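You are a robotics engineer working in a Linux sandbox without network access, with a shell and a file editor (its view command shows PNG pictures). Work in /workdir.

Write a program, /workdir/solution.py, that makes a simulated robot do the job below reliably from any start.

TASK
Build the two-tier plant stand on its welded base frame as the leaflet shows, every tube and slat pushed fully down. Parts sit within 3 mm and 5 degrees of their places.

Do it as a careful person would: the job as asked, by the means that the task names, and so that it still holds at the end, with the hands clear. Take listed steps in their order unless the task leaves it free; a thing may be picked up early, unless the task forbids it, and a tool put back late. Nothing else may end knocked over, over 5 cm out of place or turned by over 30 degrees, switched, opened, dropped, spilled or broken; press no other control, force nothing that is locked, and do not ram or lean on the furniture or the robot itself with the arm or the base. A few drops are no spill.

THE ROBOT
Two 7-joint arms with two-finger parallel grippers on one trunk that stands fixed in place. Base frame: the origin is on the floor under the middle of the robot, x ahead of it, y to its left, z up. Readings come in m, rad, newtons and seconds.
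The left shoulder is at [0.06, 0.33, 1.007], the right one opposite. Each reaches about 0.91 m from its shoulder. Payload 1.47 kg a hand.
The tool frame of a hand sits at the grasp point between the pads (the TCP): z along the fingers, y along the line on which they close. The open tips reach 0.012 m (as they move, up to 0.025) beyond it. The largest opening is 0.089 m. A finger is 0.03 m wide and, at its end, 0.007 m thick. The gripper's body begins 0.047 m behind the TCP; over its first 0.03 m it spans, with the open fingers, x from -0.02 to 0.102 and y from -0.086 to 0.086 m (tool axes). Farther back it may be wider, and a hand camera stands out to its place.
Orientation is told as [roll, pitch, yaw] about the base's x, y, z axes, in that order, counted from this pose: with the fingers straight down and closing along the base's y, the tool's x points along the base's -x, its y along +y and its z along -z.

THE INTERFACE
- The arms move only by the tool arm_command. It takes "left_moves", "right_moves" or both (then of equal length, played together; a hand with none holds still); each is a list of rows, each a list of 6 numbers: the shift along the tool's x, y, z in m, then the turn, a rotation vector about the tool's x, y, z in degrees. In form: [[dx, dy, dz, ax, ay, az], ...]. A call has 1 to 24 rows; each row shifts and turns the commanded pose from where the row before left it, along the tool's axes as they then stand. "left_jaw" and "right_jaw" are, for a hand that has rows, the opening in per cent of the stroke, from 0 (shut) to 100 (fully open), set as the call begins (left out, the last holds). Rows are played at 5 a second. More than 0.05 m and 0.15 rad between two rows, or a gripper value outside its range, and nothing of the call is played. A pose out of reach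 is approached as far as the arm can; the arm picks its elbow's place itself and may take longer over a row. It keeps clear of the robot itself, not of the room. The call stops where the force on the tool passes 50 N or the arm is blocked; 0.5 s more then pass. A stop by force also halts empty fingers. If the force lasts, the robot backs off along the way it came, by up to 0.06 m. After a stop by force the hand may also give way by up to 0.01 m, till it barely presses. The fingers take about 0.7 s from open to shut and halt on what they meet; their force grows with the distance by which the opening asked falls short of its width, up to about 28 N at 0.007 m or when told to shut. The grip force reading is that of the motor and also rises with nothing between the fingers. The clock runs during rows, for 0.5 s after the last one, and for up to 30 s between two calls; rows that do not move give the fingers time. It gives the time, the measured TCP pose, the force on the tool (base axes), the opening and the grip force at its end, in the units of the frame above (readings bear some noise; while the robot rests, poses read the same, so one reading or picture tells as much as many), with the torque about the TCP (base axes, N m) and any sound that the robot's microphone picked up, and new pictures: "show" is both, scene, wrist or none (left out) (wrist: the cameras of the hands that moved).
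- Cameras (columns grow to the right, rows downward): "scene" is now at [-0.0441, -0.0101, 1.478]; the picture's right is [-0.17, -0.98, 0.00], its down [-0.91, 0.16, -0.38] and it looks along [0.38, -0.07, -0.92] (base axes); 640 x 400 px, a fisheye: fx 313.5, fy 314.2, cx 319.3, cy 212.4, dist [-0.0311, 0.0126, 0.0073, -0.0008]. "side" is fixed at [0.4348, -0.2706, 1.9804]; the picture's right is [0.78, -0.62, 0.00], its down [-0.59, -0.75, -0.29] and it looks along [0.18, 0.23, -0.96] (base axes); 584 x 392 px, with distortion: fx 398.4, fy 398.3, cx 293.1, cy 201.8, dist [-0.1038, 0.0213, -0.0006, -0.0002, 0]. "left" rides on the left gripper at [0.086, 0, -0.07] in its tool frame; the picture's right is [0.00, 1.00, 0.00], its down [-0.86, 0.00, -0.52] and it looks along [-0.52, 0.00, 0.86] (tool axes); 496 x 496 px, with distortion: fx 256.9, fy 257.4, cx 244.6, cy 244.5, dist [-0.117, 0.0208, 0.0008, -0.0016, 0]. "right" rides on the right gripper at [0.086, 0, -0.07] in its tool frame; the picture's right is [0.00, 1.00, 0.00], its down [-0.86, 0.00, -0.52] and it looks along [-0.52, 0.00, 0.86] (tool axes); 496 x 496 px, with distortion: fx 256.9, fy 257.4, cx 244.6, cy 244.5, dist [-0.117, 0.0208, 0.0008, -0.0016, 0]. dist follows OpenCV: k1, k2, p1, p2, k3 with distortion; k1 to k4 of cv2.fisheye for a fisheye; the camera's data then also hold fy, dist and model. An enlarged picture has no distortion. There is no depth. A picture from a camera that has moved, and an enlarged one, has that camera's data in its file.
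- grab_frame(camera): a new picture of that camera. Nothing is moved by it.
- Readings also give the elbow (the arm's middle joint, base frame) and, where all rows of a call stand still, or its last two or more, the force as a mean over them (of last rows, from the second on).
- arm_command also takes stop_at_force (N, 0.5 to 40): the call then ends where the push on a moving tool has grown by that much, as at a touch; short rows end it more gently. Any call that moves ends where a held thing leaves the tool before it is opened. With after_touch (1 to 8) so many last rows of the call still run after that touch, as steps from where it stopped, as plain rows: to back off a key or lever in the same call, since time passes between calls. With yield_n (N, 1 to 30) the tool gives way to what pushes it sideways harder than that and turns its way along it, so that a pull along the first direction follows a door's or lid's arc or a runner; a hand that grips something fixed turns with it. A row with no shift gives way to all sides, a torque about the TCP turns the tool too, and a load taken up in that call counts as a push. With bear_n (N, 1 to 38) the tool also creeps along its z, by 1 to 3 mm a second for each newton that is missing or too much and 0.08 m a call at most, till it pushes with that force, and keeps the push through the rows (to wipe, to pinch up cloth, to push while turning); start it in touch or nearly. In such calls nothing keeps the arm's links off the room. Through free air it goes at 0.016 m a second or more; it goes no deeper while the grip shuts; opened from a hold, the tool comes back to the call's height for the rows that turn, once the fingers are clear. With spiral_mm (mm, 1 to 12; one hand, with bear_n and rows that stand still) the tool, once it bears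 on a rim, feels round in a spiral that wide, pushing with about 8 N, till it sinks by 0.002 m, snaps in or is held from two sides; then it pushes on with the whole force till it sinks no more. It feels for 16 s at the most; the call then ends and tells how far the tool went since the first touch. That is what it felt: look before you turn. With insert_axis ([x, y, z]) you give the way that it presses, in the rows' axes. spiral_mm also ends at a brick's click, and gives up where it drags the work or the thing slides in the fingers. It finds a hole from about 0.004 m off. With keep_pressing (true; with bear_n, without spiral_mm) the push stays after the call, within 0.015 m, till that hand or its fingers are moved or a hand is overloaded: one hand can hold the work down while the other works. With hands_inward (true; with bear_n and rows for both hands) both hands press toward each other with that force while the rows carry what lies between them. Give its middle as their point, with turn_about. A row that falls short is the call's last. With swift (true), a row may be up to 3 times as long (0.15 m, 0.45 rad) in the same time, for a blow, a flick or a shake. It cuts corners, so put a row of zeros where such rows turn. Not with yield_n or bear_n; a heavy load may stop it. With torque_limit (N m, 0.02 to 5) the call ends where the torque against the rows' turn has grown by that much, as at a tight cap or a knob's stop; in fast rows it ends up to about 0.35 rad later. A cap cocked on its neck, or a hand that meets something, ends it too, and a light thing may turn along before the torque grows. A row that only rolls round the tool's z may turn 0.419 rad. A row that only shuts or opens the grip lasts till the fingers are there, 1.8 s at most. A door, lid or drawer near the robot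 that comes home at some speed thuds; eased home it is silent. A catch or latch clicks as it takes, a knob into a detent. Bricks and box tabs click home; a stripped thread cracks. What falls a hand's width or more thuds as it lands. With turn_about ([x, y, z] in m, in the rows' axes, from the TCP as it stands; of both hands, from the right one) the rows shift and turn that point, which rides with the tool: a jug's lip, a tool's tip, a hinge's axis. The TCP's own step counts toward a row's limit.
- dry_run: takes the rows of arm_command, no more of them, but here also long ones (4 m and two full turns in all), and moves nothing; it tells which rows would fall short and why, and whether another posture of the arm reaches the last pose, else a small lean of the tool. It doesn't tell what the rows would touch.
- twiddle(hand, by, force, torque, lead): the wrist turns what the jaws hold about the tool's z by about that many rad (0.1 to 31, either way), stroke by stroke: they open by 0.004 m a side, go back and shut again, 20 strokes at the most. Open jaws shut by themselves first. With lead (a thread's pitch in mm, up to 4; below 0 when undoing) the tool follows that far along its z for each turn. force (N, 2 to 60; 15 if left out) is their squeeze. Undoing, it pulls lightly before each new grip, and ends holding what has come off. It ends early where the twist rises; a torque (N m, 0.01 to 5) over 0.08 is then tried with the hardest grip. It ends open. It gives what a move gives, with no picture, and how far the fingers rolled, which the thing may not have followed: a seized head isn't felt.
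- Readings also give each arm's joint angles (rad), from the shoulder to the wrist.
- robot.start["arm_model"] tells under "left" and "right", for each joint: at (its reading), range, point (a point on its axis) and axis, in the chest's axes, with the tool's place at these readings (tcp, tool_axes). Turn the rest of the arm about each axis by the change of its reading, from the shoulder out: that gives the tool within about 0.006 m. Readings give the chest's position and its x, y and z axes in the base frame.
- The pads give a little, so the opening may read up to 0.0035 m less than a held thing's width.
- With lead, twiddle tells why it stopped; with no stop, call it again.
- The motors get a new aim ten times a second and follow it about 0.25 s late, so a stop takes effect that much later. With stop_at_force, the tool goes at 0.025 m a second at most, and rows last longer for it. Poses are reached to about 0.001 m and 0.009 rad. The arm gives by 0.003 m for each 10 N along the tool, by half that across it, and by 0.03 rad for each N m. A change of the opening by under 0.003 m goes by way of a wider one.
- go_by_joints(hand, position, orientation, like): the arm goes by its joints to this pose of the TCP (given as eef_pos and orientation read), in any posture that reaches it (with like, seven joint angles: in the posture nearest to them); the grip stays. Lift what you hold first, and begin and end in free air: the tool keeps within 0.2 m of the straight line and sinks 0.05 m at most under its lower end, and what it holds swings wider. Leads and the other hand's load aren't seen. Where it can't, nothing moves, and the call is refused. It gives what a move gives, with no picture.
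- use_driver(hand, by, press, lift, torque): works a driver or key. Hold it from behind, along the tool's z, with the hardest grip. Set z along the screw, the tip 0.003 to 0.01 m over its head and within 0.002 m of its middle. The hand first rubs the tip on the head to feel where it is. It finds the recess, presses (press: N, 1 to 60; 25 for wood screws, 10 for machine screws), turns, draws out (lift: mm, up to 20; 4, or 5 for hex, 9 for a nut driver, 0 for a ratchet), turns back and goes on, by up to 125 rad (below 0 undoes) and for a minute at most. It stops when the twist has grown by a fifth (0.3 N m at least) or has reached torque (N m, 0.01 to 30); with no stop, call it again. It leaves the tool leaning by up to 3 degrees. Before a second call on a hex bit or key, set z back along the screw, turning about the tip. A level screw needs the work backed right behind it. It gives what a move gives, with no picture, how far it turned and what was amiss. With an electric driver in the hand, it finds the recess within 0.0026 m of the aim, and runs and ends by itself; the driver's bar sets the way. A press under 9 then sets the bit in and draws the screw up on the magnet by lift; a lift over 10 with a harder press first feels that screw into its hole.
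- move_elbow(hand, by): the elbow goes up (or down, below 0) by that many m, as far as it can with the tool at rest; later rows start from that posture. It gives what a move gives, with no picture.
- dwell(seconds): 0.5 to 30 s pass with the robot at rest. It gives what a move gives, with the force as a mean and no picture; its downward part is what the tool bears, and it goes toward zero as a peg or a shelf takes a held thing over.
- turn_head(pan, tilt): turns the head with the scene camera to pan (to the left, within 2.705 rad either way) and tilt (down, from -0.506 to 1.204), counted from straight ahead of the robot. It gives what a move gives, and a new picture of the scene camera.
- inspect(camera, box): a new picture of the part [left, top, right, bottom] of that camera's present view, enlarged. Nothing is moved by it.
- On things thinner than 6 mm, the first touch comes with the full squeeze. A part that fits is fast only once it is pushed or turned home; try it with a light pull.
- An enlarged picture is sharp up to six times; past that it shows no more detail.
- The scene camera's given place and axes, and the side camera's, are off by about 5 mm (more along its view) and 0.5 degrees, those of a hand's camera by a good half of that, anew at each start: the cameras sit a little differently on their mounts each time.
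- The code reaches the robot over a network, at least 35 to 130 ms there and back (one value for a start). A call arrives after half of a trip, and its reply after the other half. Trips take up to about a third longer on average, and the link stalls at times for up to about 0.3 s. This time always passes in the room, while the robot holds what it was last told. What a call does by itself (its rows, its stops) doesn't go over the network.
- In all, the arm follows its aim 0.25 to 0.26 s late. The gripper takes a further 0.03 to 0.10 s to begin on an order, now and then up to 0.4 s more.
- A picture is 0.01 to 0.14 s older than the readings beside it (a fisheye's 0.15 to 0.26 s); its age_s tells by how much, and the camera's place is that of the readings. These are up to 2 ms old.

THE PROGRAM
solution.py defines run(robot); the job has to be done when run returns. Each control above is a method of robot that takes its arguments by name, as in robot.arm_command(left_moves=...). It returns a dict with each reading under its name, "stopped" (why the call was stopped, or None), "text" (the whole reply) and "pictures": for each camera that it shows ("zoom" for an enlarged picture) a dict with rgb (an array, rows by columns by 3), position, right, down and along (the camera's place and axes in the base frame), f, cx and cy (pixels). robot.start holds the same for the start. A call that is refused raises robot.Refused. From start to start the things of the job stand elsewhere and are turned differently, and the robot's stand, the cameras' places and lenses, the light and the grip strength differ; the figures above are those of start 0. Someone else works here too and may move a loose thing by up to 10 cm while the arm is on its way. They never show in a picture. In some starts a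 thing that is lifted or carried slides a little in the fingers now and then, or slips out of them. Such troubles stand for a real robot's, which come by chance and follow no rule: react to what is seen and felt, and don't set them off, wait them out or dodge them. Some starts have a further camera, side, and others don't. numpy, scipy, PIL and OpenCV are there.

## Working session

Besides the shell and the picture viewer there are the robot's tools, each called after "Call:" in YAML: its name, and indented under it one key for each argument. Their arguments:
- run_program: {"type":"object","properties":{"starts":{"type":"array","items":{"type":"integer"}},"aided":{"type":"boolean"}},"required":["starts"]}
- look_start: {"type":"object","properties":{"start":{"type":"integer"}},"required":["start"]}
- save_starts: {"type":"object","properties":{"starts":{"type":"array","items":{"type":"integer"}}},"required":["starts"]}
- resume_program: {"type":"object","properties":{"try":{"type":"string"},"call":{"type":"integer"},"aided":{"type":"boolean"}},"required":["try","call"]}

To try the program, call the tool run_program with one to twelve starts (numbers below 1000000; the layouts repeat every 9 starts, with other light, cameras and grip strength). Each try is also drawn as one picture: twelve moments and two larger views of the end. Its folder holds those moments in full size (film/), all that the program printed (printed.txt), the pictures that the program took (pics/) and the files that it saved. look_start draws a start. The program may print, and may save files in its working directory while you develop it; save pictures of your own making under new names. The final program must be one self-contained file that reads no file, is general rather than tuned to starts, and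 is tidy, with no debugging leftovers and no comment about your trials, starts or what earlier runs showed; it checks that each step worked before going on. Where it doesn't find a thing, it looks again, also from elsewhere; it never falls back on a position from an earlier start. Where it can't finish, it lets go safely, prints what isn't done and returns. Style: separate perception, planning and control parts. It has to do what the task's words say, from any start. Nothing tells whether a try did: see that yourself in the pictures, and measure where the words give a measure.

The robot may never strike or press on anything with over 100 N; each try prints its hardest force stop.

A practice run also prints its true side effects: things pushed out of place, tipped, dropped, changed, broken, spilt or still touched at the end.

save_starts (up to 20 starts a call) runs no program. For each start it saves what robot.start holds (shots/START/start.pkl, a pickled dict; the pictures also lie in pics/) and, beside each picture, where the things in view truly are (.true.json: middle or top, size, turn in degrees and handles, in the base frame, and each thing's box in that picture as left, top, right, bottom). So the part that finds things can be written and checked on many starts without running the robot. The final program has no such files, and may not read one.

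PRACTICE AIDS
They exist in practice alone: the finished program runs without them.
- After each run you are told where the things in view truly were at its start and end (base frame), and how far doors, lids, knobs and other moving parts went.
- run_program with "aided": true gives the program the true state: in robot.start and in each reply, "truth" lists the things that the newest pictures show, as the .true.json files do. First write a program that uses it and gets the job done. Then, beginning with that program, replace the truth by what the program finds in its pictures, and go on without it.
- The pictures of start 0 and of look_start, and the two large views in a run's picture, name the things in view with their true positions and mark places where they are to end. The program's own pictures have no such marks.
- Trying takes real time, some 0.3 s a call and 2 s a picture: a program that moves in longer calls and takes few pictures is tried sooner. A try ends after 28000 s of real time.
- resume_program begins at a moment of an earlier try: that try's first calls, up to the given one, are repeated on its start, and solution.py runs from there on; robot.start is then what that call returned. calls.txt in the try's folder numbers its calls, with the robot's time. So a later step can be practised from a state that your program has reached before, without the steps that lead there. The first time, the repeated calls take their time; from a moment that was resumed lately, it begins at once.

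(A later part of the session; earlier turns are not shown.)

```bash
cd /workdir; cat src/b_perception.py
```

```text
# ======================================================================================================================
# Perception
# ======================================================================================================================

Fit = namedtuple("Fit", "pose quality missed support covariance")

# How far a pose may be off before a fit: shifts, then turns.
RESTING = np.array([0.002, 0.002, 0.0005, 0.2 * DEGREE, 0.2 * DEGREE, 1 * DEGREE])
NUDGED = np.array([0.006, 0.006, 0.001, 0.3 * DEGREE, 0.3 * DEGREE, 2.5 * DEGREE])
ADRIFT = np.array([0.005, 0.004, 0.005, 8 * DEGREE, 3 * DEGREE, 2 * DEGREE])
ON_PINS = np.array([0.001, 0.001, 0.003, 1.5 * DEGREE, 1.5 * DEGREE, 0.7 * DEGREE])
GRIPPED = np.array([0.0008, 0.0005, 0.0008, 0.3 * DEGREE, 0.4 * DEGREE, 0.3 * DEGREE])
SLID = np.array([0.001, 0.0005, 0.003, 0.3 * DEGREE, 0.8 * DEGREE, 0.3 * DEGREE])
SWUNG = np.array([0.003, 0.0005, 0.004, 0.3 * DEGREE, 4 * DEGREE, 0.3 * DEGREE])
UNCALIBRATED = np.array([0.005, 0.005, 0.005, 1.5 * DEGREE, 1.5 * DEGREE, 1.5 * DEGREE])
GOOD_FIT, SURE_FIT = 0.55, 0.75  # qualities of a fit
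CONFIRMED, REFUTED = 0.2, 0.45  # shares of its edges that are missed
GLARE = 0.15  # pixels by which the light side of an edge spills over the dark one


def cast(eye, rays, bodies):
    """For each ray from the eye: the multiple of it at which it first meets a body, and that body's material."""
    depth, material = np.full(len(rays), np.inf), np.full(len(rays), NOTHING)
    lengths = np.linalg.norm(rays, axis=1)
    for body in bodies:
        toward = body.position - eye
        ahead = np.flatnonzero(toward @ toward - (rays @ toward / lengths) ** 2 < body.shape.radius ** 2)
        if not len(ahead):
            continue
        origin = apply(inverse(body.pose), eye)
        local = body.pose[:3, :3].T @ rays[ahead].T
        slope = 1 / np.where(np.abs(local) < 1e-9, 1e-9, local)
        steepness = np.abs(slope)
        for solid in body.shape.boxes:
            middle, half = (solid[:3] - origin)[:, None] * slope, solid[3:6, None] * steepness
            enter, leave = (middle - half).max(0), (middle + half).min(0)
            hit = (enter < leave) & (enter > 0) & (enter < depth[ahead])
            depth[ahead[hit]], material[ahead[hit]] = enter[hit], solid[6]
    return depth, material


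def colour_cast(rgb):
    """A camera's colour for grey, from a picture whose upper part is mostly table and wall."""
    upper = rgb[:len(rgb) * 3 // 5].reshape(-1, 3) + 1.0
    lighter = upper[upper[:, 2] >= np.median(upper[:, 2])]
    return np.median(lighter / lighter[:, 1:2], axis=0)


class View:
    """A picture of a hand camera, with the camera's pose and the gripper that hides a part of it."""

    def __init__(self, hand, picture, tool, opening, mount, grey):
        self.hand, self.tool = hand, tool
        self.stated = shift(*picture["position"])
        axes = np.c_[picture["right"], picture["down"], picture["along"]]
        self.stated[:3, :3] = Rotation.from_matrix(axes).as_matrix()
        self.remount(mount)
        self.lens = np.array([[picture["f"], 0, picture["cx"]], [0, picture["fy"], picture["cy"]], [0, 0, 1]])
        self.distortion = np.array(picture["dist"], float)
        self.gripper = Body(gripper_shape(opening, camera=False), tool)
        self.gripper.shape.boxes[:, 3:6] += 0.001
        rgb = (picture["rgb"] / grey).astype(np.float32)
        self.size = len(rgb)
        self.red, self.warmth = rgb[..., 0].copy(), rgb[..., 0] - rgb[..., 2]

    def remount(self, mount):
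        """Corrects the stated camera pose by the error of its mount."""
        self.pose = self.stated @ motion(mount)
        self.eye = self.pose[:3, 3]

    def project(self, points):
        local = (points - self.eye) @ self.pose[:3, :3]
        depth = np.maximum(local[..., 2], 1e-3)
        x, y = local[..., 0] / depth, local[..., 1] / depth
        k1, k2, p1, p2, k3 = self.distortion
        r2 = x * x + y * y
        gain = 1 + r2 * (k1 + r2 * (k2 + r2 * k3))
        x, y = x * gain + 2 * p1 * x * y + p2 * (r2 + 2 * x * x), y * gain + p1 * (r2 + 2 * y * y) + 2 * p2 * x * y
        return np.stack([self.lens[0, 0] * x + self.lens[0, 2], self.lens[1, 1] * y + self.lens[1, 2]], -1)

    def rays(self, pixels):
        flat = cv2.undistortPointsIter(pixels.reshape(-1, 1, 2).astype(float), self.lens, self.distortion, None, None,
                                       (cv2.TERM_CRITERIA_COUNT, 15, 0)).reshape(-1, 2)
        return unit(np.c_[flat, np.ones(len(flat))]) @ self.pose[:3, :3].T

    def contains(self, pixels, margin=4):
        return ((pixels > margin) & (pixels < self.size - 1 - margin)).all(-1)

    def likeness(self, material):
        """How much each pixel looks like bare wood or like dark paint, from 0 to 1."""
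        red, warmth = cv2.blur(self.red, (3, 3)), cv2.blur(self.warmth, (3, 3))
        wood = np.clip((warmth / (red + 25) - 0.12) / 0.08, 0, 1)
        if material == WOOD:
            return wood
        around = cv2.morphologyEx(red, cv2.MORPH_CLOSE, np.ones((51, 51), np.uint8))
        return np.clip((0.78 - red / (around + 1)) / 0.2, 0, 1) * (1 - wood)


def read(image, pixels):
    return map_coordinates(image, [pixels[..., 1], pixels[..., 0]], order=1, mode="nearest")


# ---------------------------------------------------------------------------------------------------- fitting to edges

LENGTHWISE, CROSSWISE, BORE = range(3)


@cache
def edge_points(shape):
    """Points on the edges of a shape's long boxes and of its holes, one a row: place, normals of the two faces,
    material, bevel and kind of edge."""
    rows = []
    for solid in shape.boxes[shape.boxes[:, 3:6].max(1) > 0.05]:
        centre, half = solid[:3], solid[3:6]
        for along, a, b in product(range(3), SIDES, SIDES):
            tangent, first, second = np.roll(np.eye(3), -along, axis=0) * [[1], [a], [b]]
            reach = half[along] - 0.002
            count = max(2, int(reach / (0.002 if reach > 0.02 else 0.0008)))
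            corner = centre + (first + second) * half
            rows += [np.r_[corner + tangent * t, first, second, solid[6:], CROSSWISE if along else LENGTHWISE]
                     for t in np.linspace(-reach, reach, count)]
    if shape is SLAT:
        for end, side, angle in product(SIDES, SIDES, np.arange(14) * np.pi / 7):
            out = np.array([np.cos(angle), np.sin(angle), 0])
            hole = end * CORNER_Y * X + side * shape.half[2] * Z
            rows.append(np.r_[hole + HOLE_RADIUS * out, side * Z, -out, WOOD, 0, CROSSWISE])
    if shape is TUBE:
        for end, out, t in product(SIDES, (Y, Z, -Y, -Z), np.linspace(-0.006, 0.006, 6)):
            place = end * shape.half[0] * X + out * (BAR / 2 - WALL) + t * np.cross(X, out)
            rows.append(np.r_[place, end * X, out, PAINT, 0, BORE])
    return np.array(rows)


def visible_edges(body, edges, view, others):
    """The edge points that should show in the view, with their tangents and outward directions.

    Paint is seen by its outline against something lighter and well behind it, since shadows blur an edge close to
    the table. Wood is seen by the rim of its upper face, and a tube's upper end, from near, by its dark bore."""
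    turned = body.pose[:3, :3].T
    points, first, second = apply(body.pose, edges[:, :3]), edges[:, 3:6] @ turned, edges[:, 6:9] @ turned
    wood, bore = edges[:, 9] == WOOD, edges[:, 11] == BORE
    swap = ((second[:, 2] > first[:, 2]) & ~bore)[:, None]
    upper, lower = np.where(swap, second, first), np.where(swap, first, second)
    sight, distance = unit(view.eye - points), np.linalg.norm(view.eye - points, axis=1)
    upper_seen, lower_seen = (upper * sight).sum(1), (lower * sight).sum(1)
    outline = (upper_seen * lower_seen < 0) & ~bore
    lit = upper[:, 2] > 0.7
    keep = np.select([wood, bore], [lit & (upper_seen > 0.2), lit & (upper_seen > 0.6) & (distance < 0.18)], outline)
    keep &= view.contains(view.project(points))
    points, upper, lower, sight, distance, wood, bore, outline, edges = (
        column[keep] for column in (points, upper, lower, sight, distance, wood, bore, outline, edges))
    tangent = np.cross(upper, lower)
    out = unit(np.cross(tangent, sight))
    out *= np.sign((out * np.where(outline[:, None], upper + lower, lower)).sum(1))[:, None]
    points = points + edges[:, 10:11] * (out - upper - lower)
    rays, aside = points - view.eye, out * distance[:, None] * 2.5 / view.lens[0, 0]
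    bodies = others + [body, view.gripper]
    depth, inner = cast(view.eye, rays - 0.6 * aside, bodies)
    seen = (inner == edges[:, 9]) & ((1 - depth) * distance < np.where(wood | bore, 0.005, 0.02))
    for side, backdrop in ((1.2, bodies), (-0.4, others)):
        depth, outer = cast(view.eye, rays + side * aside, backdrop)
        behind = (depth - 1) * distance
        seen &= np.select([wood, bore], [(outer != HAND) & (behind > -0.003) & ((outer != WOOD) | (behind < 0.01)), True],
                          np.isin(outer, (TABLE, WOOD)) & (behind > np.where(lower[:, 2] < -0.7, 0.04, 0.011)))
    return points[seen], tangent[seen], out[seen], wood[seen], edges[seen, 11]


def edge_profiles(body, edges, views, others, pivot, offsets):
    """For each visible edge point: the picture's contrast at the offsets across it, how many pixels it moves across
    for each coordinate of a twist about the pivot, and its kind."""
    contrasts, slopes, kinds = [np.zeros((0, len(offsets)))], [np.zeros((0, 6))], [np.zeros(0)]
    for view in views:
        points, tangent, out, wood, kind = visible_edges(body, edges, view, others)
        if not len(points):
            continue
        pixels = view.project(points)
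        along = unit(view.project(points + 1e-4 * tangent) - pixels)
        across = along[:, ::-1] * [1, -1]
        across *= np.sign(((view.project(points + 1e-4 * out) - pixels) * across).sum(1))[:, None]
        pull = np.stack([((view.project(points + 1e-5 * axis) - pixels) * across).sum(1) / 1e-5
                         for axis in pivot[:3, :3].T], 1)
        slopes.append(np.c_[pull, np.cross(apply(inverse(pivot), points), pull)])
        line = pixels[:, None] + (offsets + np.where(wood, GLARE, -GLARE)[:, None])[..., None] * across[:, None]
        profile = np.mean([np.where(wood[:, None], -read(view.warmth, line + side * along[:, None]),
                                    read(view.red, line + side * along[:, None])) for side in (-1, 0, 1)], axis=0)
        contrasts.append(gaussian_filter1d(profile, 1.4, axis=1, order=1) * 2)
        kinds.append(kind)
    return np.vstack(contrasts), np.vstack(slopes), np.concatenate(kinds)


def best_twist(contrast, slopes, offsets, spread):
    """Tries twists within the spread, ever more finely, for the one that puts most edge points on an edge."""
    random = np.random.default_rng(0)
    strength = np.tanh(np.maximum(contrast, 0) / 10)
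    rows, best = np.arange(len(slopes)), np.zeros(6)
    for scale, width in ((1.2, 9), (0.4, 5), (0.12, 3)):
        twists = best + random.normal(size=(1500, 6)) * spread * scale
        twists[0] = best
        columns = np.clip(np.rint((twists @ slopes.T - offsets[0]) * 2), 0, len(offsets) - 1).astype(int)
        scores = maximum_filter1d(strength, width, axis=1)[rows, columns].mean(1)
        best = twists[np.argmax(scores - 0.003 * ((twists / spread) ** 2).sum(1))]
    return best


def nearest_edges(contrast, offsets):
    """The offset of the strongest edge on each profile, and whether there is one."""
    rows, peak = np.arange(len(contrast)), contrast[:, 1:-1].argmax(1) + 1
    left, top, right = (contrast[rows, peak + step] for step in (-1, 0, 1))
    refinement = np.clip(0.5 * (left - right) / np.minimum(left - 2 * top + right, -1e-6), -1, 1)
    return offsets[peak] + 0.5 * refinement, (top > 4) & (top >= left) & (top >= right)


def fit(body, views, others, spread, pivot=None):
    """Fits a body's pose to its edges in the views.

    The spread tells how far the pose may be off, along and about the axes of the pivot (the base's axes at the body
    unless given). The quality is the share of edge points found, on the lengthwise or the other edges, whichever is
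    worse. Missed is the share of all that should show and don't; a bore may be too dark to show. The support is the
    number found. The covariance tells how well the views pin the pose down."""
    pivot = shift(*body.position) if pivot is None else pivot
    edges, local = edge_points(body.shape), inverse(pivot) @ body.pose
    twist = np.zeros(6)
    for reach in (45, 3, 2.5, 2.5):
        offsets = np.arange(-reach, reach + 0.1, 0.5)
        moved = pivot @ motion(twist)
        contrast, slopes, kinds = edge_profiles(Body(body.shape, moved @ local), edges, views, others, moved, offsets)
        if len(slopes) < 8:
            return Fit(body.pose, 0.0, 0.0, 0, np.diag(spread ** 2))
        if reach > 3:
            twist = best_twist(contrast, slopes, offsets, spread)
            continue
        found, valid = nearest_edges(contrast, offsets)
        step = np.zeros(6)
        for tolerance in (1.5, 0.8, 0.5, 0.5):
            weights = valid / (1 + ((found - slopes @ step) / tolerance) ** 2) / 0.8 ** 2
            information = slopes.T @ (slopes * weights[:, None]) + np.diag(spread ** -2)
            step = np.linalg.solve(information, slopes.T @ (weights * found) - twist / spread ** 2)
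        twist = twist + step
    matched = valid & (np.abs(found - slopes @ step) < 1.0)
    due = matched | (kinds != BORE)
    quality = min(matched[group].sum() / (due[group].sum() + 2) for group in (kinds == LENGTHWISE, kinds != LENGTHWISE))
    missed = (due & ~matched).sum() / (due.sum() + 10)
    return Fit(pivot @ motion(twist) @ local, quality, missed, matched.sum(), np.linalg.inv(information))


def calibrate(views, scene):
    """The errors of the two camera mounts and the frame's pose that make all views of the frame agree."""
    fits = [(view, fit(scene.frame, [view], scene.others(), UNCALIBRATED)) for view in views]
    fits = [(view, found) for view, found in fits if found.quality > GOOD_FIT]
    if any(sum(view.hand == hand for view, _ in fits) < 2 for hand in HANDS):
        return None
    arm_noise = np.diag([0.0004] * 3 + [0.002] * 3) ** 2
    weights = [np.linalg.inv(np.linalg.cholesky(found.covariance + arm_noise)) for _, found in fits]

    def unpack(numbers):
        return dict(zip(HANDS, numbers[:12].reshape(2, 6))), scene.frame.pose @ motion(np.r_[numbers[12:15], 0, 0, numbers[15]])

    def misfit(numbers):
        mounts, frame = unpack(numbers)
        parts = [mount / ([0.003] * 3 + [0.005] * 3) for mount in mounts.values()]
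        for (view, found), weight in zip(fits, weights):
            seen = view.stated @ motion(mounts[view.hand]) @ inverse(view.pose) @ found.pose
            parts.append(weight @ np.r_[seen[:3, 3] - frame[:3, 3], twist_of(seen @ inverse(frame))[3:]])
        return np.concatenate(parts)
< truncated lines 265-280 >
...votes(material, view, known) for view in views]
        plane = np.indices(size[:2]).reshape(2, -1).T
        for level in range(1, size[2] - 1):
            points = self.corner + np.c_[plane, np.full(len(plane), level)] * self.CELL
            least, voters = np.ones(len(points)), np.zeros(len(points))
            for view, (vote, depth) in zip(views, maps):
                alive = np.flatnonzero(least > 0)
                pixels = view.project(points[alive])
                shown = view.contains(pixels)
                alive, (column, row) = alive[shown], np.rint(pixels[shown] / 2).astype(int).T
                counts = (vote[row, column] >= 0) & (np.linalg.norm(points[alive] - view.eye, axis=1) < depth[row, column])
                alive = alive[counts]
                least[alive] = np.minimum(least[alive], vote[row, column][counts])
                voters[alive] += 1
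            self.cells[1:-1, 1:-1, level] = (least * np.minimum(voters / 2, 1)).reshape(size[:2])[1:-1, 1:-1]

    @staticmethod
    def votes(material, view, known):
        """At half size: each pixel's vote for the material (below zero for none), and how far its ray is free."""
        side = view.size // 2
        pixels = np.indices((side, side)).reshape(2, -1).T[:, ::-1] * 2.0
        depth, seen = (a.reshape(side, side) for a in cast(view.eye, view.rays(pixels), known + [view.gripper]))
        rival = PAINT if material == WOOD else WOOD
        vote, like_rival = view.likeness(material)[::2, ::2], view.likeness(rival)[::2, ::2]
        explained = np.isin(seen, (material, HAND, NOTHING) if material == PAINT else (material, HAND))
        explained = cv2.dilate(explained.astype(np.uint8), np.ones((3, 3), np.uint8)) > 0
        vote[(explained & (vote > 0.3)) | ((like_rival > 0.5) & (seen != rival))] = -1
        return vote, depth + np.where(seen == TABLE, 0.03, 0.004)

    def at(self, points):
        index = np.clip(np.rint((points - self.corner) / self.CELL).astype(int), 0, np.array(self.cells.shape) - 1)
        return self.cells[index[..., 0], index[..., 1], index[..., 2]]

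    def filled(self):
        return self.corner + np.argwhere(self.cells > 0.4) * self.CELL

    def clear_around(self, body):
        index = np.argwhere(self.cells > 0)
        near = index[distances(self.corner + index * self.CELL, [body]) < 0.008]
        self.cells[tuple(near.T)] = 0


def footprint(shape):
    """Points well inside and just outside the outline of a shape, at the height of its first box."""
    random = np.random.default_rng(0)
    reach = (np.abs(shape.boxes[:, :2]) + shape.boxes[:, 3:5]).max(0) + 0.015
    points = np.c_[random.uniform(-reach, reach, (1500, 2)), np.full(1500, shape.boxes[0, 2])]
    columns = shape.boxes[shape.boxes[:, 6] == shape.material] * [1, 1, 1, 1, 1, 99, 1, 1]
    depth = distances(points, [Body(Shape(shape.name, columns), np.eye(4))])
    return points[(depth < -0.004) & (depth > -0.016)][:40], points[(depth > 0.005) & (depth < 0.012)][:40]


def best_match(shape, hull, heights=None):
    """The pose at which the shape fills the hull best, and its score: lying level between two heights of its first
    box, or else at any height and slope."""
    random = np.random.default_rng(0)
    inside, outside = footprint(shape)

    def scores(turned, places):
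        return (hull.at(places[:, None] + inside @ turned.T).mean(1) - hull.at(places[:, None] + outside @ turned.T).mean(1))

    seeds = hull.filled()
    level = heights is not None
    if level:
        seeds = seeds[(seeds[:, 2] >= heights[0]) & (seeds[:, 2] <= heights[1])]
    if not len(seeds):
        return None, 0.0
    seeds = random.permutation(seeds)[:1200]
    anchor = shape.boxes[0, :3]
    slopes = [0] if level else [0, *range(8, 40, 10), *range(-8, -40, -10), 50, -50, 65, -65, 78, -78, 90]
    best, best_score = None, -1.0
    for yaw, slope in product(range(0, 180, 5 if level else 8), slopes):
        turned = (turn(Z, yaw) @ turn(Y, slope))[:3, :3]
        found = scores(turned, seeds - turned @ anchor)
        if found.max() > best_score:
            best, best_score = (seeds[found.argmax()] - turned @ anchor, yaw, slope), found.max()
    for _ in range(60):
        place, yaw, slope = best
        yaw, slope = yaw + random.normal(0, 1.5), slope + (0 if level else random.normal(0, 2))
        turned = (turn(Z, yaw) @ turn(Y, slope))[:3, :3]
        places = place + random.normal(size=(40, 3)) * [0.008, 0.003, 0 if level else 0.003] @ turned.T
        found = scores(turned, places)
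        if found.max() > best_score:
            best, best_score = (places[found.argmax()], yaw, slope), found.max()
    return shift(*best[0]) @ turn(Z, best[1]) @ turn(Y, best[2]), best_score


def plug_contrast(rail, views, others):
    """How clearly the pictures show something at a rail's pins and plugs."""
    steel = Shape("plugs", rail.shape.boxes[rail.shape.boxes[:, 6] == STEEL])
    points = apply(rail.pose, surface_points(steel, 0.003))
    contrast = [0.0]
    for view in views:
        depth, material = cast(view.eye, points - view.eye, others + [rail, view.gripper])
        pixels = view.project(points)
        shown = view.contains(pixels) & (material == STEEL)
        slope = np.hypot(*np.gradient(cv2.GaussianBlur(view.red, (0, 0), 0.8)))
        contrast += list(read(slope, pixels[shown]))
    return np.mean(contrast)


def identify(shape, pose, level, views, scene):
    """Tries the ways in which a part may lie about a rough pose of its long axis; the best Fit."""
    others = scene.bodies()
    if level:
        rolls = {SLAT: (0, 90), TUBE: (0,), RAIL: (0, 90)}[shape]
        fits = [fit(Body(shape, lowered(Body(shape, pose @ turn(X, roll)), scene.height)), views, others, NUDGED)
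                for roll in rolls]
    else:
        guesses = [pose @ turn(X, roll) for roll in range(0, 180 if shape is SLAT else 90, 30)]
        fits = [fit(Body(shape, guess), views, others, ADRIFT, guess) for guess in guesses]
        fits = [fit(Body(shape, found.pose), views, others, ADRIFT / 2, found.pose) for found in fits]
    best = max(fits, key=lambda found: found.quality)
    if shape is RAIL:
        poses = [best.pose @ turn(X, roll) for roll in (0, 90, 180, 270)]
        poses = [pose for pose in poses if lowered(Body(RAIL, pose), scene.height)[2, 3] < pose[2, 3] + 0.005] or poses
        best = best._replace(pose=max(poses, key=lambda pose: plug_contrast(Body(RAIL, pose), views, others)))
    return best


def facing_away(pose):
    """Of the two poses that a half turn makes alike, the one whose x points away from the robot."""
    return pose if pose[0, 0] >= 0 else pose @ HALF_TURNS[1]


def levelled(pose, height):
    return shift(pose[0, 3], pose[1, 3], height) @ turn(Z, np.arctan2(pose[1, 0], pose[0, 0]) / DEGREE)


def first_sight(views, scene):
    """The frame's pose while the table's height and the camera mounts are known only roughly, or None."""
    pose, score = best_match(FRAME, Hull(PAINT, views, scene, scene.others()), scene.height + np.array([-0.01, 0.04]))
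    if score < 0.5:
        return None
    for spread in (UNCALIBRATED * [1, 1, 2.5, 0.2, 0.2, 2], UNCALIBRATED * [0.5, 0.5, 1, 0.2, 0.2, 0.5]):
        scene.height = min(scene.height, pose[2, 3])
        pose = fit(Body(FRAME, pose), views, scene.others(), spread).pose
    scene.height = pose[2, 3]
    return facing_away(levelled(pose, scene.height))


def table_front(views, scene):
    """Where the light table top ends toward the robot."""
    xs, ys = np.arange(WORK_FRONT - 0.04, WORK_FRONT + 0.16, 0.002), np.linspace(-0.45, 0.45, 19)
    points = np.array([(x, y, scene.height) for y in ys for x in xs])
    rises = []
    for view in views:
        pixels = view.project(points)
        free = view.contains(pixels) & np.isinf(cast(view.eye, points - view.eye, [view.gripper])[0])
        light, free = np.log(read(view.red, pixels) + 10).reshape(len(ys), -1), free.reshape(len(ys), -1)
        rises.append(np.where(free[:, 4:] & free[:, :-4], light[:, 4:] - light[:, :-4], 0))
    return xs[2 + np.mean(rises, axis=(0, 1)).argmax()]


def update_stand(views, scene, others, spread=RESTING):
    """Fits the stand where it was last seen, and takes the new pose if the views are good enough; the Fit."""
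    found = fit(scene.stand(), views, others, spread)
    if found.quality > GOOD_FIT:
        scene.frame.pose = levelled(found.pose, scene.height)
    return found


def search_stand(views, scene):
    hull = Hull(PAINT, views, scene, [scene.table()])
    pose, _ = best_match(FRAME, hull, scene.height + np.array([0.01, 0.02]))
    if pose is None:
        return False
    last = scene.frame.pose
    scene.frame.pose = levelled(min((pose @ half for half in HALF_TURNS), key=lambda p: gap(p, last)[1]), scene.height)
    if update_stand(views, scene, scene.others(), NUDGED).quality > GOOD_FIT:
        return True
    scene.frame.pose = last
    return False


def parts_in_pockets(holder, views, scene):
    """The uprights and rails that stand in the holder at this pose and aren't known yet."""
    expected = [Body(shape, holder.pose @ pocket) for shape, pocket in POCKETS if scene.missing(shape) > 0]
    expected = [part for part in expected if all(gap(part.pose, known.pose)[0] > 0.015 for known in scene.loose)]
    around = scene.bodies(scene.holder) + [holder]
    fits = [(part, fit(part, views, around + [other for other in expected if other is not part], RESTING))
            for part in expected]
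    return [Body(part.shape, found.pose) for part, found in fits if found.quality > GOOD_FIT]


def update_holder(views, scene):
    """Finds the holder, where it was or anywhere, and what it holds."""
    found = scene.holder and fit(scene.holder, views, scene.bodies(scene.holder), NUDGED)
    if found and found.missed < REFUTED:
        holders = [Body(HOLDER, levelled(found.pose, scene.height))]
    else:
        last, scene.holder = scene.holder, None
        pose, score = best_match(HOLDER, Hull(WOOD, views, scene, scene.bodies()), scene.height + np.array([0.002, 0.01]))
        if score < 0.5:
            scene.holder = last
            return
        pose = fit(Body(HOLDER, levelled(pose, scene.height)), views, scene.bodies(), NUDGED).pose
        holders = [Body(HOLDER, levelled(pose, scene.height) @ half) for half in HALF_TURNS]
        holders.sort(key=lambda holder: gap(holder.pose, last.pose)[1] if last else 0)
    scene.holder, parts = max(((holder, parts_in_pockets(holder, views, scene)) for holder in holders),
                              key=lambda choice: len(choice[1]))
    scene.loose += parts


def has_room(part, scene):
    """Whether a part at this pose would stay out of everything else that is known."""
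    return distances(apply(part.pose, part_points(part.shape)), scene.bodies()).min() > -0.004


def search_parts(shape, views, scene):
    """Looks for the missing parts of a shape: first lying level on the table, then in any attitude. Doubtful finds
    are taken only where sure ones don't make up the number."""
    doubtful = []
    for level in (True, False):
        if scene.missing(shape) <= 0:
            return
        hull, failures = Hull(shape.material, views, scene, scene.bodies()), 0
        for slot in set(STEPS[0]) & set(scene.seated):
            shadow = Shape("shadow", [box((0, 0, -0.02), (2 * CORNER_Y, 0.04, 0.04), NOTHING)])
            hull.clear_around(Body(shadow, scene.frame.pose @ slot.pose))
        while scene.missing(shape) > 0 and failures < 5:
            pose, score = best_match(shape, hull, scene.height + np.array([0.005, 0.012]) if level else None)
            if score < 0.25:
                break
            hull.clear_around(Body(shape, pose))
            found = identify(shape, pose, level, views, scene)
            if found.quality > SURE_FIT and has_room(Body(shape, found.pose), scene):
                scene.loose.append(Body(shape, found.pose))
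            else:
                doubtful += [found] if found.quality > GOOD_FIT else []
                failures += 1
    for found in sorted(doubtful, key=lambda found: -found.quality):
        if scene.missing(shape) > 0 and has_room(Body(shape, found.pose), scene):
            scene.loose.append(Body(shape, found.pose))


def misplacement(slot, views, scene):
    """Fits a part at its place on the stand: the Fit, and how far the worse of its ends is from there."""
    place = Body(slot.shape, scene.frame.pose @ slot.pose)
    others = scene.others() + [scene.stand([other for other in scene.seated if other is not slot])]
    found = fit(place, views, others, ON_PINS)
    ends = np.array([X, -X]) * slot.shape.half[0]
    return found, np.linalg.norm(apply(found.pose, ends) - apply(place.pose, ends), axis=1).max()


def take_stock(views, scene):
    """Brings the scene up to date from views of the whole table; whether the stand was found."""
    if update_stand(views, scene, scene.others(), NUDGED).quality < GOOD_FIT and not search_stand(views, scene):
        return False
    for part in list(scene.loose):
        found = fit(part, views, scene.bodies(part), RESTING)
        if found.quality > SURE_FIT:
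            part.pose = found.pose
        else:
            scene.loose.remove(part)
    for slot in reversed(list(scene.seated)):
        if not any(other in scene.seated for other in borne_by(slot)):
            found, error = misplacement(slot, views, scene)
            if found.missed > REFUTED or (found.quality > GOOD_FIT and error > 0.004):
                scene.seated.remove(slot)
    for slot in SLOTS:
        if slot in scene.open_slots() and scene.missing(slot.shape) > 0:
            found, error = misplacement(slot, views, scene)
            if found.quality > 0.7 and error < 0.003:
                scene.seated.append(slot)
    update_holder(views, scene)
    for shape in (RAIL, TUBE, SLAT):
        search_parts(shape, views, scene)
    return True


def fit_in_hand(body, view, scene):
    """Fits a held part: as it lay between the pads before, or slid down between them, or swung about them. The
    freer a fit, the better the picture has to bear it out."""
    closing = view.tool[:3, 1]
    pivot = view.tool.copy()
    if abs(closing[2]) < 0.8:
        up = unit(Z - closing[2] * closing)
        pivot[:3, :3] = np.c_[np.cross(closing, up), closing, up]
    others = scene.bodies()

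    def moved(drop, angle, spread):
        guess = pivot @ shift(z=-drop) @ turn(Y, angle) @ inverse(pivot) @ body.pose
        return fit(Body(body.shape, guess), [view], others, spread, pivot)

    fits = [(1.0, moved(0, 0, GRIPPED))]
    if fits[0][1].missed > 0.08:
        fits += [(0.9, moved(drop, 0, SLID)) for drop in (0.003, 0.009, 0.015, 0.021)]
    if min(found.missed for _, found in fits) > CONFIRMED:
        fits += [(0.7, moved(0.003, angle, SWUNG)) for angle in (0, -8, 8, -16, 16)]
    return max(fits, key=lambda entry: entry[0] * entry[1].support * (1 - entry[1].missed))[1]
```

```bash
cd /workdir; cat src/c_planning.py
```

```text
# ======================================================================================================================
# Planning
# ======================================================================================================================

class Kinematics:
    """The joints of one arm, from the model that the robot gives."""

    EASY = np.array([0, 0.6, 0, 1.6, 0, 0.6, 0])
    WEIGHTS = np.array([1, 1, 1, 1, 1, 1, 0.3])
    HAND_LENGTH, WRIST_OFFSET, ARM_LENGTH = 0.247, 0.076, 0.649

    def __init__(self, start, hand):
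        model = start["arm_model"][hand]
        chest = shift(*start["chest position"])
        chest[:3, :3] = np.array(start["chest axes"]).T
        tool = shift(*model["tcp"])
        tool[:3, :3] = np.array(model["tool_axes"]).T
        self.tool = chest @ tool
        self.zero, self.limits = np.array(model["at"]), np.array(model["range"]).T + [[0.12], [-0.12]]
        self.points = apply(chest, np.array(model["point"]))
        self.axes = unit(np.array(model["axis"]) @ chest[:3, :3].T)

    def forward(self, joints):
        """The tool's pose, and a point on each joint's axis with that axis."""
        pose, points, axes = np.eye(4), np.empty((7, 3)), np.empty((7, 3))
        for i, angle in enumerate(joints - self.zero):
            points[i], axes[i] = apply(pose, self.points[i]), pose[:3, :3] @ self.axes[i]
            step = np.eye(4)
            step[:3, :3] = cv2.Rodrigues(self.axes[i] * angle)[0]
            step[:3, 3] = self.points[i] - step[:3, :3] @ self.points[i]
            pose = pose @ step
        return pose @ self.tool, points, axes

    def slack(self, tools):
        """How much nearer the shoulder the wrist can be than at full stretch, for one tool pose or many."""
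        fingers = tools[..., :3, 2]
        reach = tools[..., :3, 3] - self.HAND_LENGTH * fingers - self.points[0]
        along = (reach * fingers).sum(-1)
        across = np.sqrt(np.maximum((reach * reach).sum(-1) - along ** 2, 0))
        return self.ARM_LENGTH - np.hypot(along, across - self.WRIST_OFFSET)

    def descend(self, goal, joints):
        """Joint angles that reach the goal, found from the given ones and drawn toward an easy posture, or None."""
        for rounds_left in range(70, -1, -1):
            pose, points, axes = self.forward(joints)
            error = np.r_[goal[:3, 3] - pose[:3, 3], 0.2 * cv2.Rodrigues(goal[:3, :3] @ pose[:3, :3].T)[0].ravel()]
            jacobian = np.r_[np.cross(axes, pose[:3, 3] - points).T, 0.2 * axes.T]
            solver = jacobian.T @ np.linalg.inv(jacobian @ jacobian.T + 1e-4 * np.eye(6))
            ease = (self.EASY - joints) * self.WEIGHTS * (0.15 if rounds_left > 20 else 0)
            step = solver @ (error - jacobian @ ease) + ease
            joints = np.clip(joints + step * min(1, 0.35 / (np.abs(step).max() + 1e-9)), *self.limits)
        return joints if np.linalg.norm(error) < 0.001 else None

    def posture(self, goal):
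        """An easy posture for the goal that keeps the arm off the walls, or None."""
        if self.slack(goal) < 0.003:
            return None
        for wrist in ((0, 0.6, 0), (0, 0.6, 2.4), (0, 0.6, -2.4), (1.4, 1, 0), (-1.4, 1, 0), (0, -0.8, 0)):
            joints = self.descend(goal, np.r_[self.EASY[:4], wrist])
            if joints is not None and np.abs(joints - self.EASY)[[0, 2]].max() < 1.5:
                if np.abs(self.spine(joints)[:, 1]).max() < WORK_SIDE - ARM_RADIUS:
                    return joints
        return None

    def spine(self, joints):
        """Points along the arm from the elbow to the wrist."""
        points = self.forward(joints)[1]
        return np.r_[np.linspace(points[3], points[4], 8), np.linspace(points[4], points[6], 3)]


ARM_RADIUS = 0.06
Grasp = namedtuple("Grasp", "pose width cost")
Target = namedtuple("Target", "pose slot cost")
Access = namedtuple("Access", "tool opening way")
Move = namedtuple("Move", "hand part grasp pick target")
Drag = namedtuple("Drag", "hand part tool way")


@cache
def gripper_points(opening, give=0.0):
    """Points on the gripper at an opening, and the room that each should keep."""
    points = surface_points(gripper_shape(opening), 0.006)
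    return points, np.interp(points[:, 2], [-0.11, -0.03, 0], [0.008, 0.004, 0.0005]) - give


@cache
def grasps(shape):
    """The ways to grip a part across its length, as tool poses in the part's frame."""
    pad = np.array(list(product(np.linspace(-FINGER_HALF_WIDTH, FINGER_HALF_WIDTH, 16), [0],
                                np.linspace(-0.02, FINGER_REACH, 24))))
    if shape is TUBE:
        leans, offsets, usual = (-60, -68, -30, -22, -15, 0, 15, 30), (0.036, 0.02, 0), -60
    else:
        leans, offsets, usual = (30, 20, 38, 10, 45, 0, 55, -15, -30), (0, 0.02, -0.02, 0.045, -0.045, 0.07, -0.07), 30
    found = []
    for lean, offset, overlap, roll in product(leans, offsets, (0.007, -0.002, -0.007), (0, 90, 180, 270)):
        width, height = 2 * shape.half[[1, 2] if roll % 180 == 0 else [2, 1]]
        tool = hand_pose((0, 0, 0), 0, lean)
        tool[2, 3] = -height / 2 - overlap - apply(tool, pad)[:, 2].min()
        touching = apply(tool, pad)
        tool[0, 3] = offset - touching[np.abs(touching[:, 2]) < height / 2, 0].mean()
        tool = turn(X, roll) @ tool
        room = distances(apply(tool, gripper_points(round(width + 0.005, 4))[0]), [Body(shape, np.eye(4))]).min()
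        cost = abs(lean - usual) / 40 + abs(offset - offsets[0]) / 0.03 + np.interp(overlap, [-0.007, -0.002, 0], [2.5, 0.3, 0])
        if room > 0.002:
            found += [Grasp(half @ tool, round(width, 4), cost) for half in HALF_TURNS]
    return found


def keep_out(scene):
    """The walls at the sides, and the back of the table, where the leaflet stands."""
    walls = [box((0.7, side * (WORK_SIDE + 0.1), 1), (1.4, 0.2, 2), NOTHING) for side in SIDES]
    return Body(Shape("bounds", walls + [box((1.11, 0, scene.height), (0.4, 0.57, 0.54), NOTHING)]), np.eye(4))


def is_clear(tools, points, margins, bodies):
    """Whether points that ride with the tool keep their margins from the bodies at all these tool poses."""
    for tool in tools:
        placed = apply(tool, points)
        centre, radius = (placed.max(0) + placed.min(0)) / 2, np.linalg.norm(np.ptp(placed, axis=0)) / 2
        for body in bodies:
            beyond = np.abs(apply(inverse(body.pose), centre) - body.shape.boxes[:, :3]) - body.shape.boxes[:, 3:6]
            near = body.shape.boxes[np.linalg.norm(np.maximum(beyond, 0), axis=1) < radius + np.max(margins)]
            if len(near) and (distances(placed, [Body(Shape("near", near), body.pose)]) < margins).any():
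                return False
    return True


def along(tool, way, lengths):
    return [shift(*(way * length)) @ tool for length in lengths]


class Planner:
    """Chooses hands, grasps and paths that are within reach and clear of everything known."""

    WAY_LENGTH = 0.06

    def __init__(self, start, scene):
        self.scene = scene
        self.arms = {hand: Kinematics(start, hand) for hand in HANDS}
        self.drags = 0

    def obstacles(self, *left_out):
        return self.scene.bodies(*left_out) + [keep_out(self.scene)]

    def strain(self, hand, tools):
        """How awkward tool poses are for a hand; infinite where they plainly can't be taken."""
        slack = self.arms[hand].slack(tools)
        outward = SIDES[HANDS.index(hand)]
        corners = np.array([(0.102, 0, -0.047), (0, 0.05, -0.04), (0, -0.05, -0.04), (0, 0, FINGER_REACH)])
        lowest = (tools[..., 2, :3] @ corners.T).min(-1) + tools[..., 2, 3]
        cost = (np.maximum(0.04 - slack, 0) * 25 + np.maximum(tools[..., 2, 2] + 0.75, 0)
                + np.maximum(-tools[..., 0, 0], 0) + np.maximum(-tools[..., 2, 0], 0)
                + np.maximum(outward * tools[..., 1, 2], 0) + np.maximum(-outward * tools[..., 1, 3], 0) * 3)
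        return np.where((slack > 0.012) & (tools[..., 2, 2] < 0.2) & (lowest > self.scene.height), cost, np.inf)

    def access(self, hand, tool, width, obstacles, give=0.0):
        """The opening and the way by which the hand can come to a gripping pose and leave it, or None. The give is
        taken off the room that the gripper keeps."""
        closing = tool[:3, 1]
        ways = ([unit(Z - closing[2] * closing)] if abs(closing[2]) < 0.8 else []) + [-tool[:3, 2]]
        if not is_clear([tool], *gripper_points(round(width + 0.005, 4), give), obstacles):
            return None
        for way, extra in product(ways, (0.016, 0.01, 0.005)):
            opening = round(width + extra, 4)
            path = along(tool, way, np.linspace(0, self.WAY_LENGTH, 6))
            if is_clear(path, *gripper_points(opening, give), obstacles) and self.arms[hand].slack(path[-1]) > 0.005:
                joints = self.arms[hand].posture(tool)
                if joints is None or distances(self.arms[hand].spine(joints), obstacles[:-1]).min() < ARM_RADIUS:
                    return None
                return Access(tool, opening, way)
        return None

    def pick(self, hand, part, grasp):
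        """The Access for taking a part with a grasp and lifting it, or None."""
        obstacles = self.obstacles(part)
        tool = part.pose @ grasp.pose
        access = self.access(hand, tool, grasp.width, obstacles)
        if access and is_clear(along(tool, Z, (0.02, 0.04)), *gripper_points(grasp.width), obstacles):
            return access
        return None

    def place(self, hand, part, grasp, target, give=0.0):
        """The Access for setting a held part down on a target from above and letting it go, or None."""
        obstacles = self.obstacles(part)
        tool = target.pose @ grasp.pose
        lowering = along(tool, Z, (0.0, 0.02, 0.04))
        others = [other for other in self.scene.loose if other is not part]
        if (self.arms[hand].slack(lowering[-1]) > 0.005
                and is_clear(lowering, *gripper_points(grasp.width, give), obstacles)
                and is_clear(along(target.pose, Z, (0.0, 0.02)), part_points(part.shape), 0.002, others)
                and is_clear(along(target.pose, Z, (0.04, 0.08, 0.12)), part_points(part.shape), 0.002, obstacles)):
            return self.access(hand, tool, grasp.width, obstacles, give)
        return None

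    def slot_targets(self, slots):
        return [Target(self.scene.frame.pose @ slot.pose @ symmetry, slot, 1.5 * rank)
                for rank, slot in enumerate(slots) for symmetry in slot.shape.symmetries]

    def best_move(self, parts, targets):
        """The easiest way to bring one of the parts to one of the targets with a single grasp, or None."""
        options = grasps(parts[0].shape)
        poses, costs = np.array([grasp.pose for grasp in options]), np.array([grasp.cost for grasp in options])
        picking = np.array([[self.strain(hand, part.pose @ poses) + self.reluctance(part) for part in parts]
                            for hand in HANDS])
        placing = np.array([[self.strain(hand, target.pose @ poses) + target.cost for target in targets]
                            for hand in HANDS])
        total = picking[:, :, None] + placing[:, None] + costs
        picks, places = {}, {}
        for _ in range(2500):
            h, p, t, g = np.unravel_index(total.argmin(), total.shape)
            if np.isinf(total[h, p, t, g]):
                break
            hand, part = HANDS[h], parts[p]
            if (h, p, g) not in picks:
                picks[h, p, g] = self.pick(hand, part, options[g])
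            if not picks[h, p, g]:
                total[h, p, :, g] = np.inf
            elif self.place(hand, part, options[g], targets[t]):
                return Move(hand, part, options[g], picks[h, p, g], targets[t])
            else:
                total[h, p, t, g] = np.inf
        return None

    def is_by_stand(self, part):
        offset = np.abs(apply(inverse(self.scene.frame.pose), part.position))
        return offset[0] < CORNER_X + 0.17 and offset[1] < CORNER_Y + 0.06

    def reluctance(self, part):
        """Parts that lie on or by the stand go first, then the nearer ones."""
        return 2 * (abs(part.position[1]) + part.position[0]) - 8 * self.is_by_stand(part)

    def resting_places(self, part):
        """Free places on the table for a part, each as its pose at rest and the Targets that lead to that."""
        shape, scene = part.shape, self.scene
        attitudes = {SLAT: [np.eye(4)], TUBE: [turn(Y, -90), np.eye(4)], RAIL: [np.eye(4)]}[shape]
        spots = product((0.68, 0.62, 0.75), (0.24, -0.24, 0.3, -0.3, 0.37, -0.37, 0.44, -0.44), (0, 45, -45, 90))
        obstacles = self.obstacles(part)[1:]
        for (x, y, yaw), attitude in product(sorted(spots, key=lambda spot: (abs(spot[2]), abs(spot[1]))), attitudes):
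            rest = lowered(Body(shape, shift(x, y) @ turn(Z, yaw) @ attitude), scene.height)
            on_table = apply(rest, part_points(shape))[:, 0].min() > scene.front + 0.04
            if on_table and is_clear([rest], part_points(shape), 0.03, obstacles):
                tilts = (0, 45, -45) if shape is SLAT else (0,)
                poses = [(lowered(Body(shape, rest @ turn(X, tilt)), scene.height + 0.007 * (tilt != 0)), abs(tilt) / 15)
                         for tilt in tilts]
                yield rest, [Target(pose @ symmetry, None, cost) for pose, cost in poses for symmetry in shape.symmetries]

    def set_aside(self, part, slots=None):
        """A move that puts a part on a free place, from which one of the slots can be filled if any are given."""
        for tries, (rest, targets) in enumerate(self.resting_places(part)):
            if tries > 30:
                break
            move = self.best_move([part], targets)
            if move and slots:
                now, part.pose = part.pose, rest
                onward = self.best_move([part], self.slot_targets(slots))
                part.pose = now
                move = onward and move
            if move:
                return move
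        return None

    def drag_ways(self, part):
        """Level shifts by which a part can slide to a freer and handier place, the best first."""
        points, things = apply(part.pose, part_points(part.shape)), self.obstacles(part)[1:]
        yaw, ways = np.arctan2(part.pose[1, 0], part.pose[0, 0]) / DEGREE, []
        for heading, length in product(range(0, 360, 30), (0.04, 0.08, 0.13)):
            way = turn(Z, yaw + heading)[:3, 0] * length
            rooms = [distances(points + share * way + 0.002 * Z, things).min() for share in np.linspace(0.2, 1, 5)]
            if min(rooms) > -0.002 and (points + way)[:, 0].min() > self.scene.front + 0.02:
                x, y, _ = part.position + way
                remoteness = max(x - BUILDING_DISTANCE, 0) + max(abs(abs(y) - 0.3) - 0.1, 0)
                ways.append((0.1 * length + 0.3 * remoteness - min(rooms[-1], 0.04), way))
        return [way for _, way in sorted(ways, key=lambda entry: entry[0])]

    def drag(self, part):
        """A Drag for a part that can't be gripped where it lies, or None. Each one asked for starts further down the
        list of ways."""
        obstacles, tools = self.obstacles(part), []
        points, margins = gripper_points(0.0)
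        for offset, heading, lean in product((0, 0.5, -0.5), range(0, 360, 30), (15, 30, 45, 60)):
            above = apply(part.pose, offset * part.shape.half[0] * X) + 0.3 * Z
            tool = hand_pose((0, 0, 0), heading, lean)
            tip = apply(tool, np.array([-FINGER_HALF_WIDTH, 0, FINGER_REACH]))
            tools.append((abs(offset) * 2, shift(*(above - cast(above, -Z[None], [part])[0] * Z - tip)) @ tool))
        options = sorted(((cost + self.strain(hand, tool), hand, tool) for cost, tool in tools for hand in HANDS),
                         key=lambda option: option[0])
        options = [(hand, tool) for cost, hand, tool in options if np.isfinite(cost)
                   and is_clear(along(tool, Z, (0, 0.02, 0.04)), points, margins, obstacles)
                   and is_clear([tool], points, margins - 0.004, [part])]
        ways = self.drag_ways(part)
        first = self.drags % max(min(len(ways), 4), 1)
        for way, (hand, tool) in product(ways[first:] + ways[:first], options[:40]):
            path = along(tool, way, np.linspace(0, 1, 6))
            if (np.isfinite(self.strain(hand, path[-1])) and is_clear(path, points, margins, obstacles)
                    and self.arms[hand].posture(tool) is not None):
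                self.drags += 1
                return Drag(hand, part, tool, way)
        return None

    def next_move(self, slots):
        """The Move that fills one of the slots; or else a Move or Drag that brings a part to where that can be done,
        or that clears one out of the way; or None. Parts on or by the stand come first, while there is most room."""
        parts = sorted((part for part in self.scene.loose if part.shape is slots[0].shape), key=self.reluctance)
        for choice in filter(None, ([part for part in parts if self.is_by_stand(part)], parts)):
            move = self.best_move(choice, self.slot_targets(slots))
            for part in choice[:2]:
                move = move or self.set_aside(part, slots)
            for part in choice:
                move = move or (None if self.set_aside(part) else self.drag(part))
            if move:
                return move
        moves = (self.set_aside(part) or self.drag(part) for part in self.scene.loose if parts and self.is_by_stand(part))
        return next(filter(None, moves), None)

    def route(self, hand, start, goal, points, margin):
        """Poses above the start and the goal between which the points that ride with the tool pass over everything."""
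        obstacles, route = self.scene.bodies(), None
        lowest = min(start[2, 3], goal[2, 3])
        for height in np.arange(lowest, max(lowest + 0.01, self.scene.height + 0.4), 0.02):
            raised = [shift(z=max(height - pose[2, 3], 0)) @ pose for pose in (start, goal)]
            if route and min(self.arms[hand].slack(pose) for pose in raised) < 0.003:
                break
            route, ends = raised, [shift(z=height - pose[2, 3]) @ pose for pose in (start, goal)]
            distance, angle = gap(*ends)
            path = [between(*ends, share) for share in np.linspace(0, 1, 2 + int((distance + 0.12 * angle) / 0.02))]
            if is_clear(path, points, margin, obstacles) and is_clear(path[1:-1], points, 0.0, [keep_out(self.scene)]):
                break
        return route

    def inspection_pose(self, hand, tool, part):
        """A tool pose near the given one at which a held upright hangs over bare table and shows its lower end."""
        things = self.scene.bodies()[1:]
        offsets = sorted(product(np.arange(-0.06, 0.07, 0.015), repeat=2), key=lambda offset: np.hypot(*offset))
        for offset in offsets:
            moved = shift(*offset, 0)
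            eye, foot = apply(moved @ tool, np.array([0.086, 0, -0.07])), apply(moved, part.position - TUBE.half[0] * Z)
            behind = foot + (foot - eye) * (self.scene.height - foot[2]) / (foot[2] - eye[2])
            if (behind[0] > self.scene.front + 0.03 and distances(np.linspace(foot, behind, 5), things).min() > 0.022
                    and self.arms[hand].slack(moved @ tool) > 0.008
                    and is_clear([moved @ tool], *gripper_points(BAR), things)):
                return moved @ tool
        return tool

    def building_place(self):
        """The frame's pose for building, near enough for the hands to lie along the slats, and what is in the way."""
        now, options = self.scene.frame.pose, []
        points = apply(shift(z=0.001), part_points(FRAME))
        holder = self.scene.holder
        roomy = 0.0 if holder is None else np.sign(holder.position[1]) * min(abs(holder.position[1]) - 0.22, 0)
        for y in sorted(np.arange(-0.025, 0.026, 0.005), key=lambda y: abs(y - roomy)):
            goal = shift(BUILDING_DISTANCE, y, self.scene.height)
            path = [between(now, goal, share) for share in np.linspace(0.2, 1, 5)]
            options.append((goal, [body for body in self.scene.others()[1:] if not is_clear(path, points, 0.008, [body])]))
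        return min(options, key=lambda option: len(option[1]))


BUILDING_DISTANCE = 0.655
```

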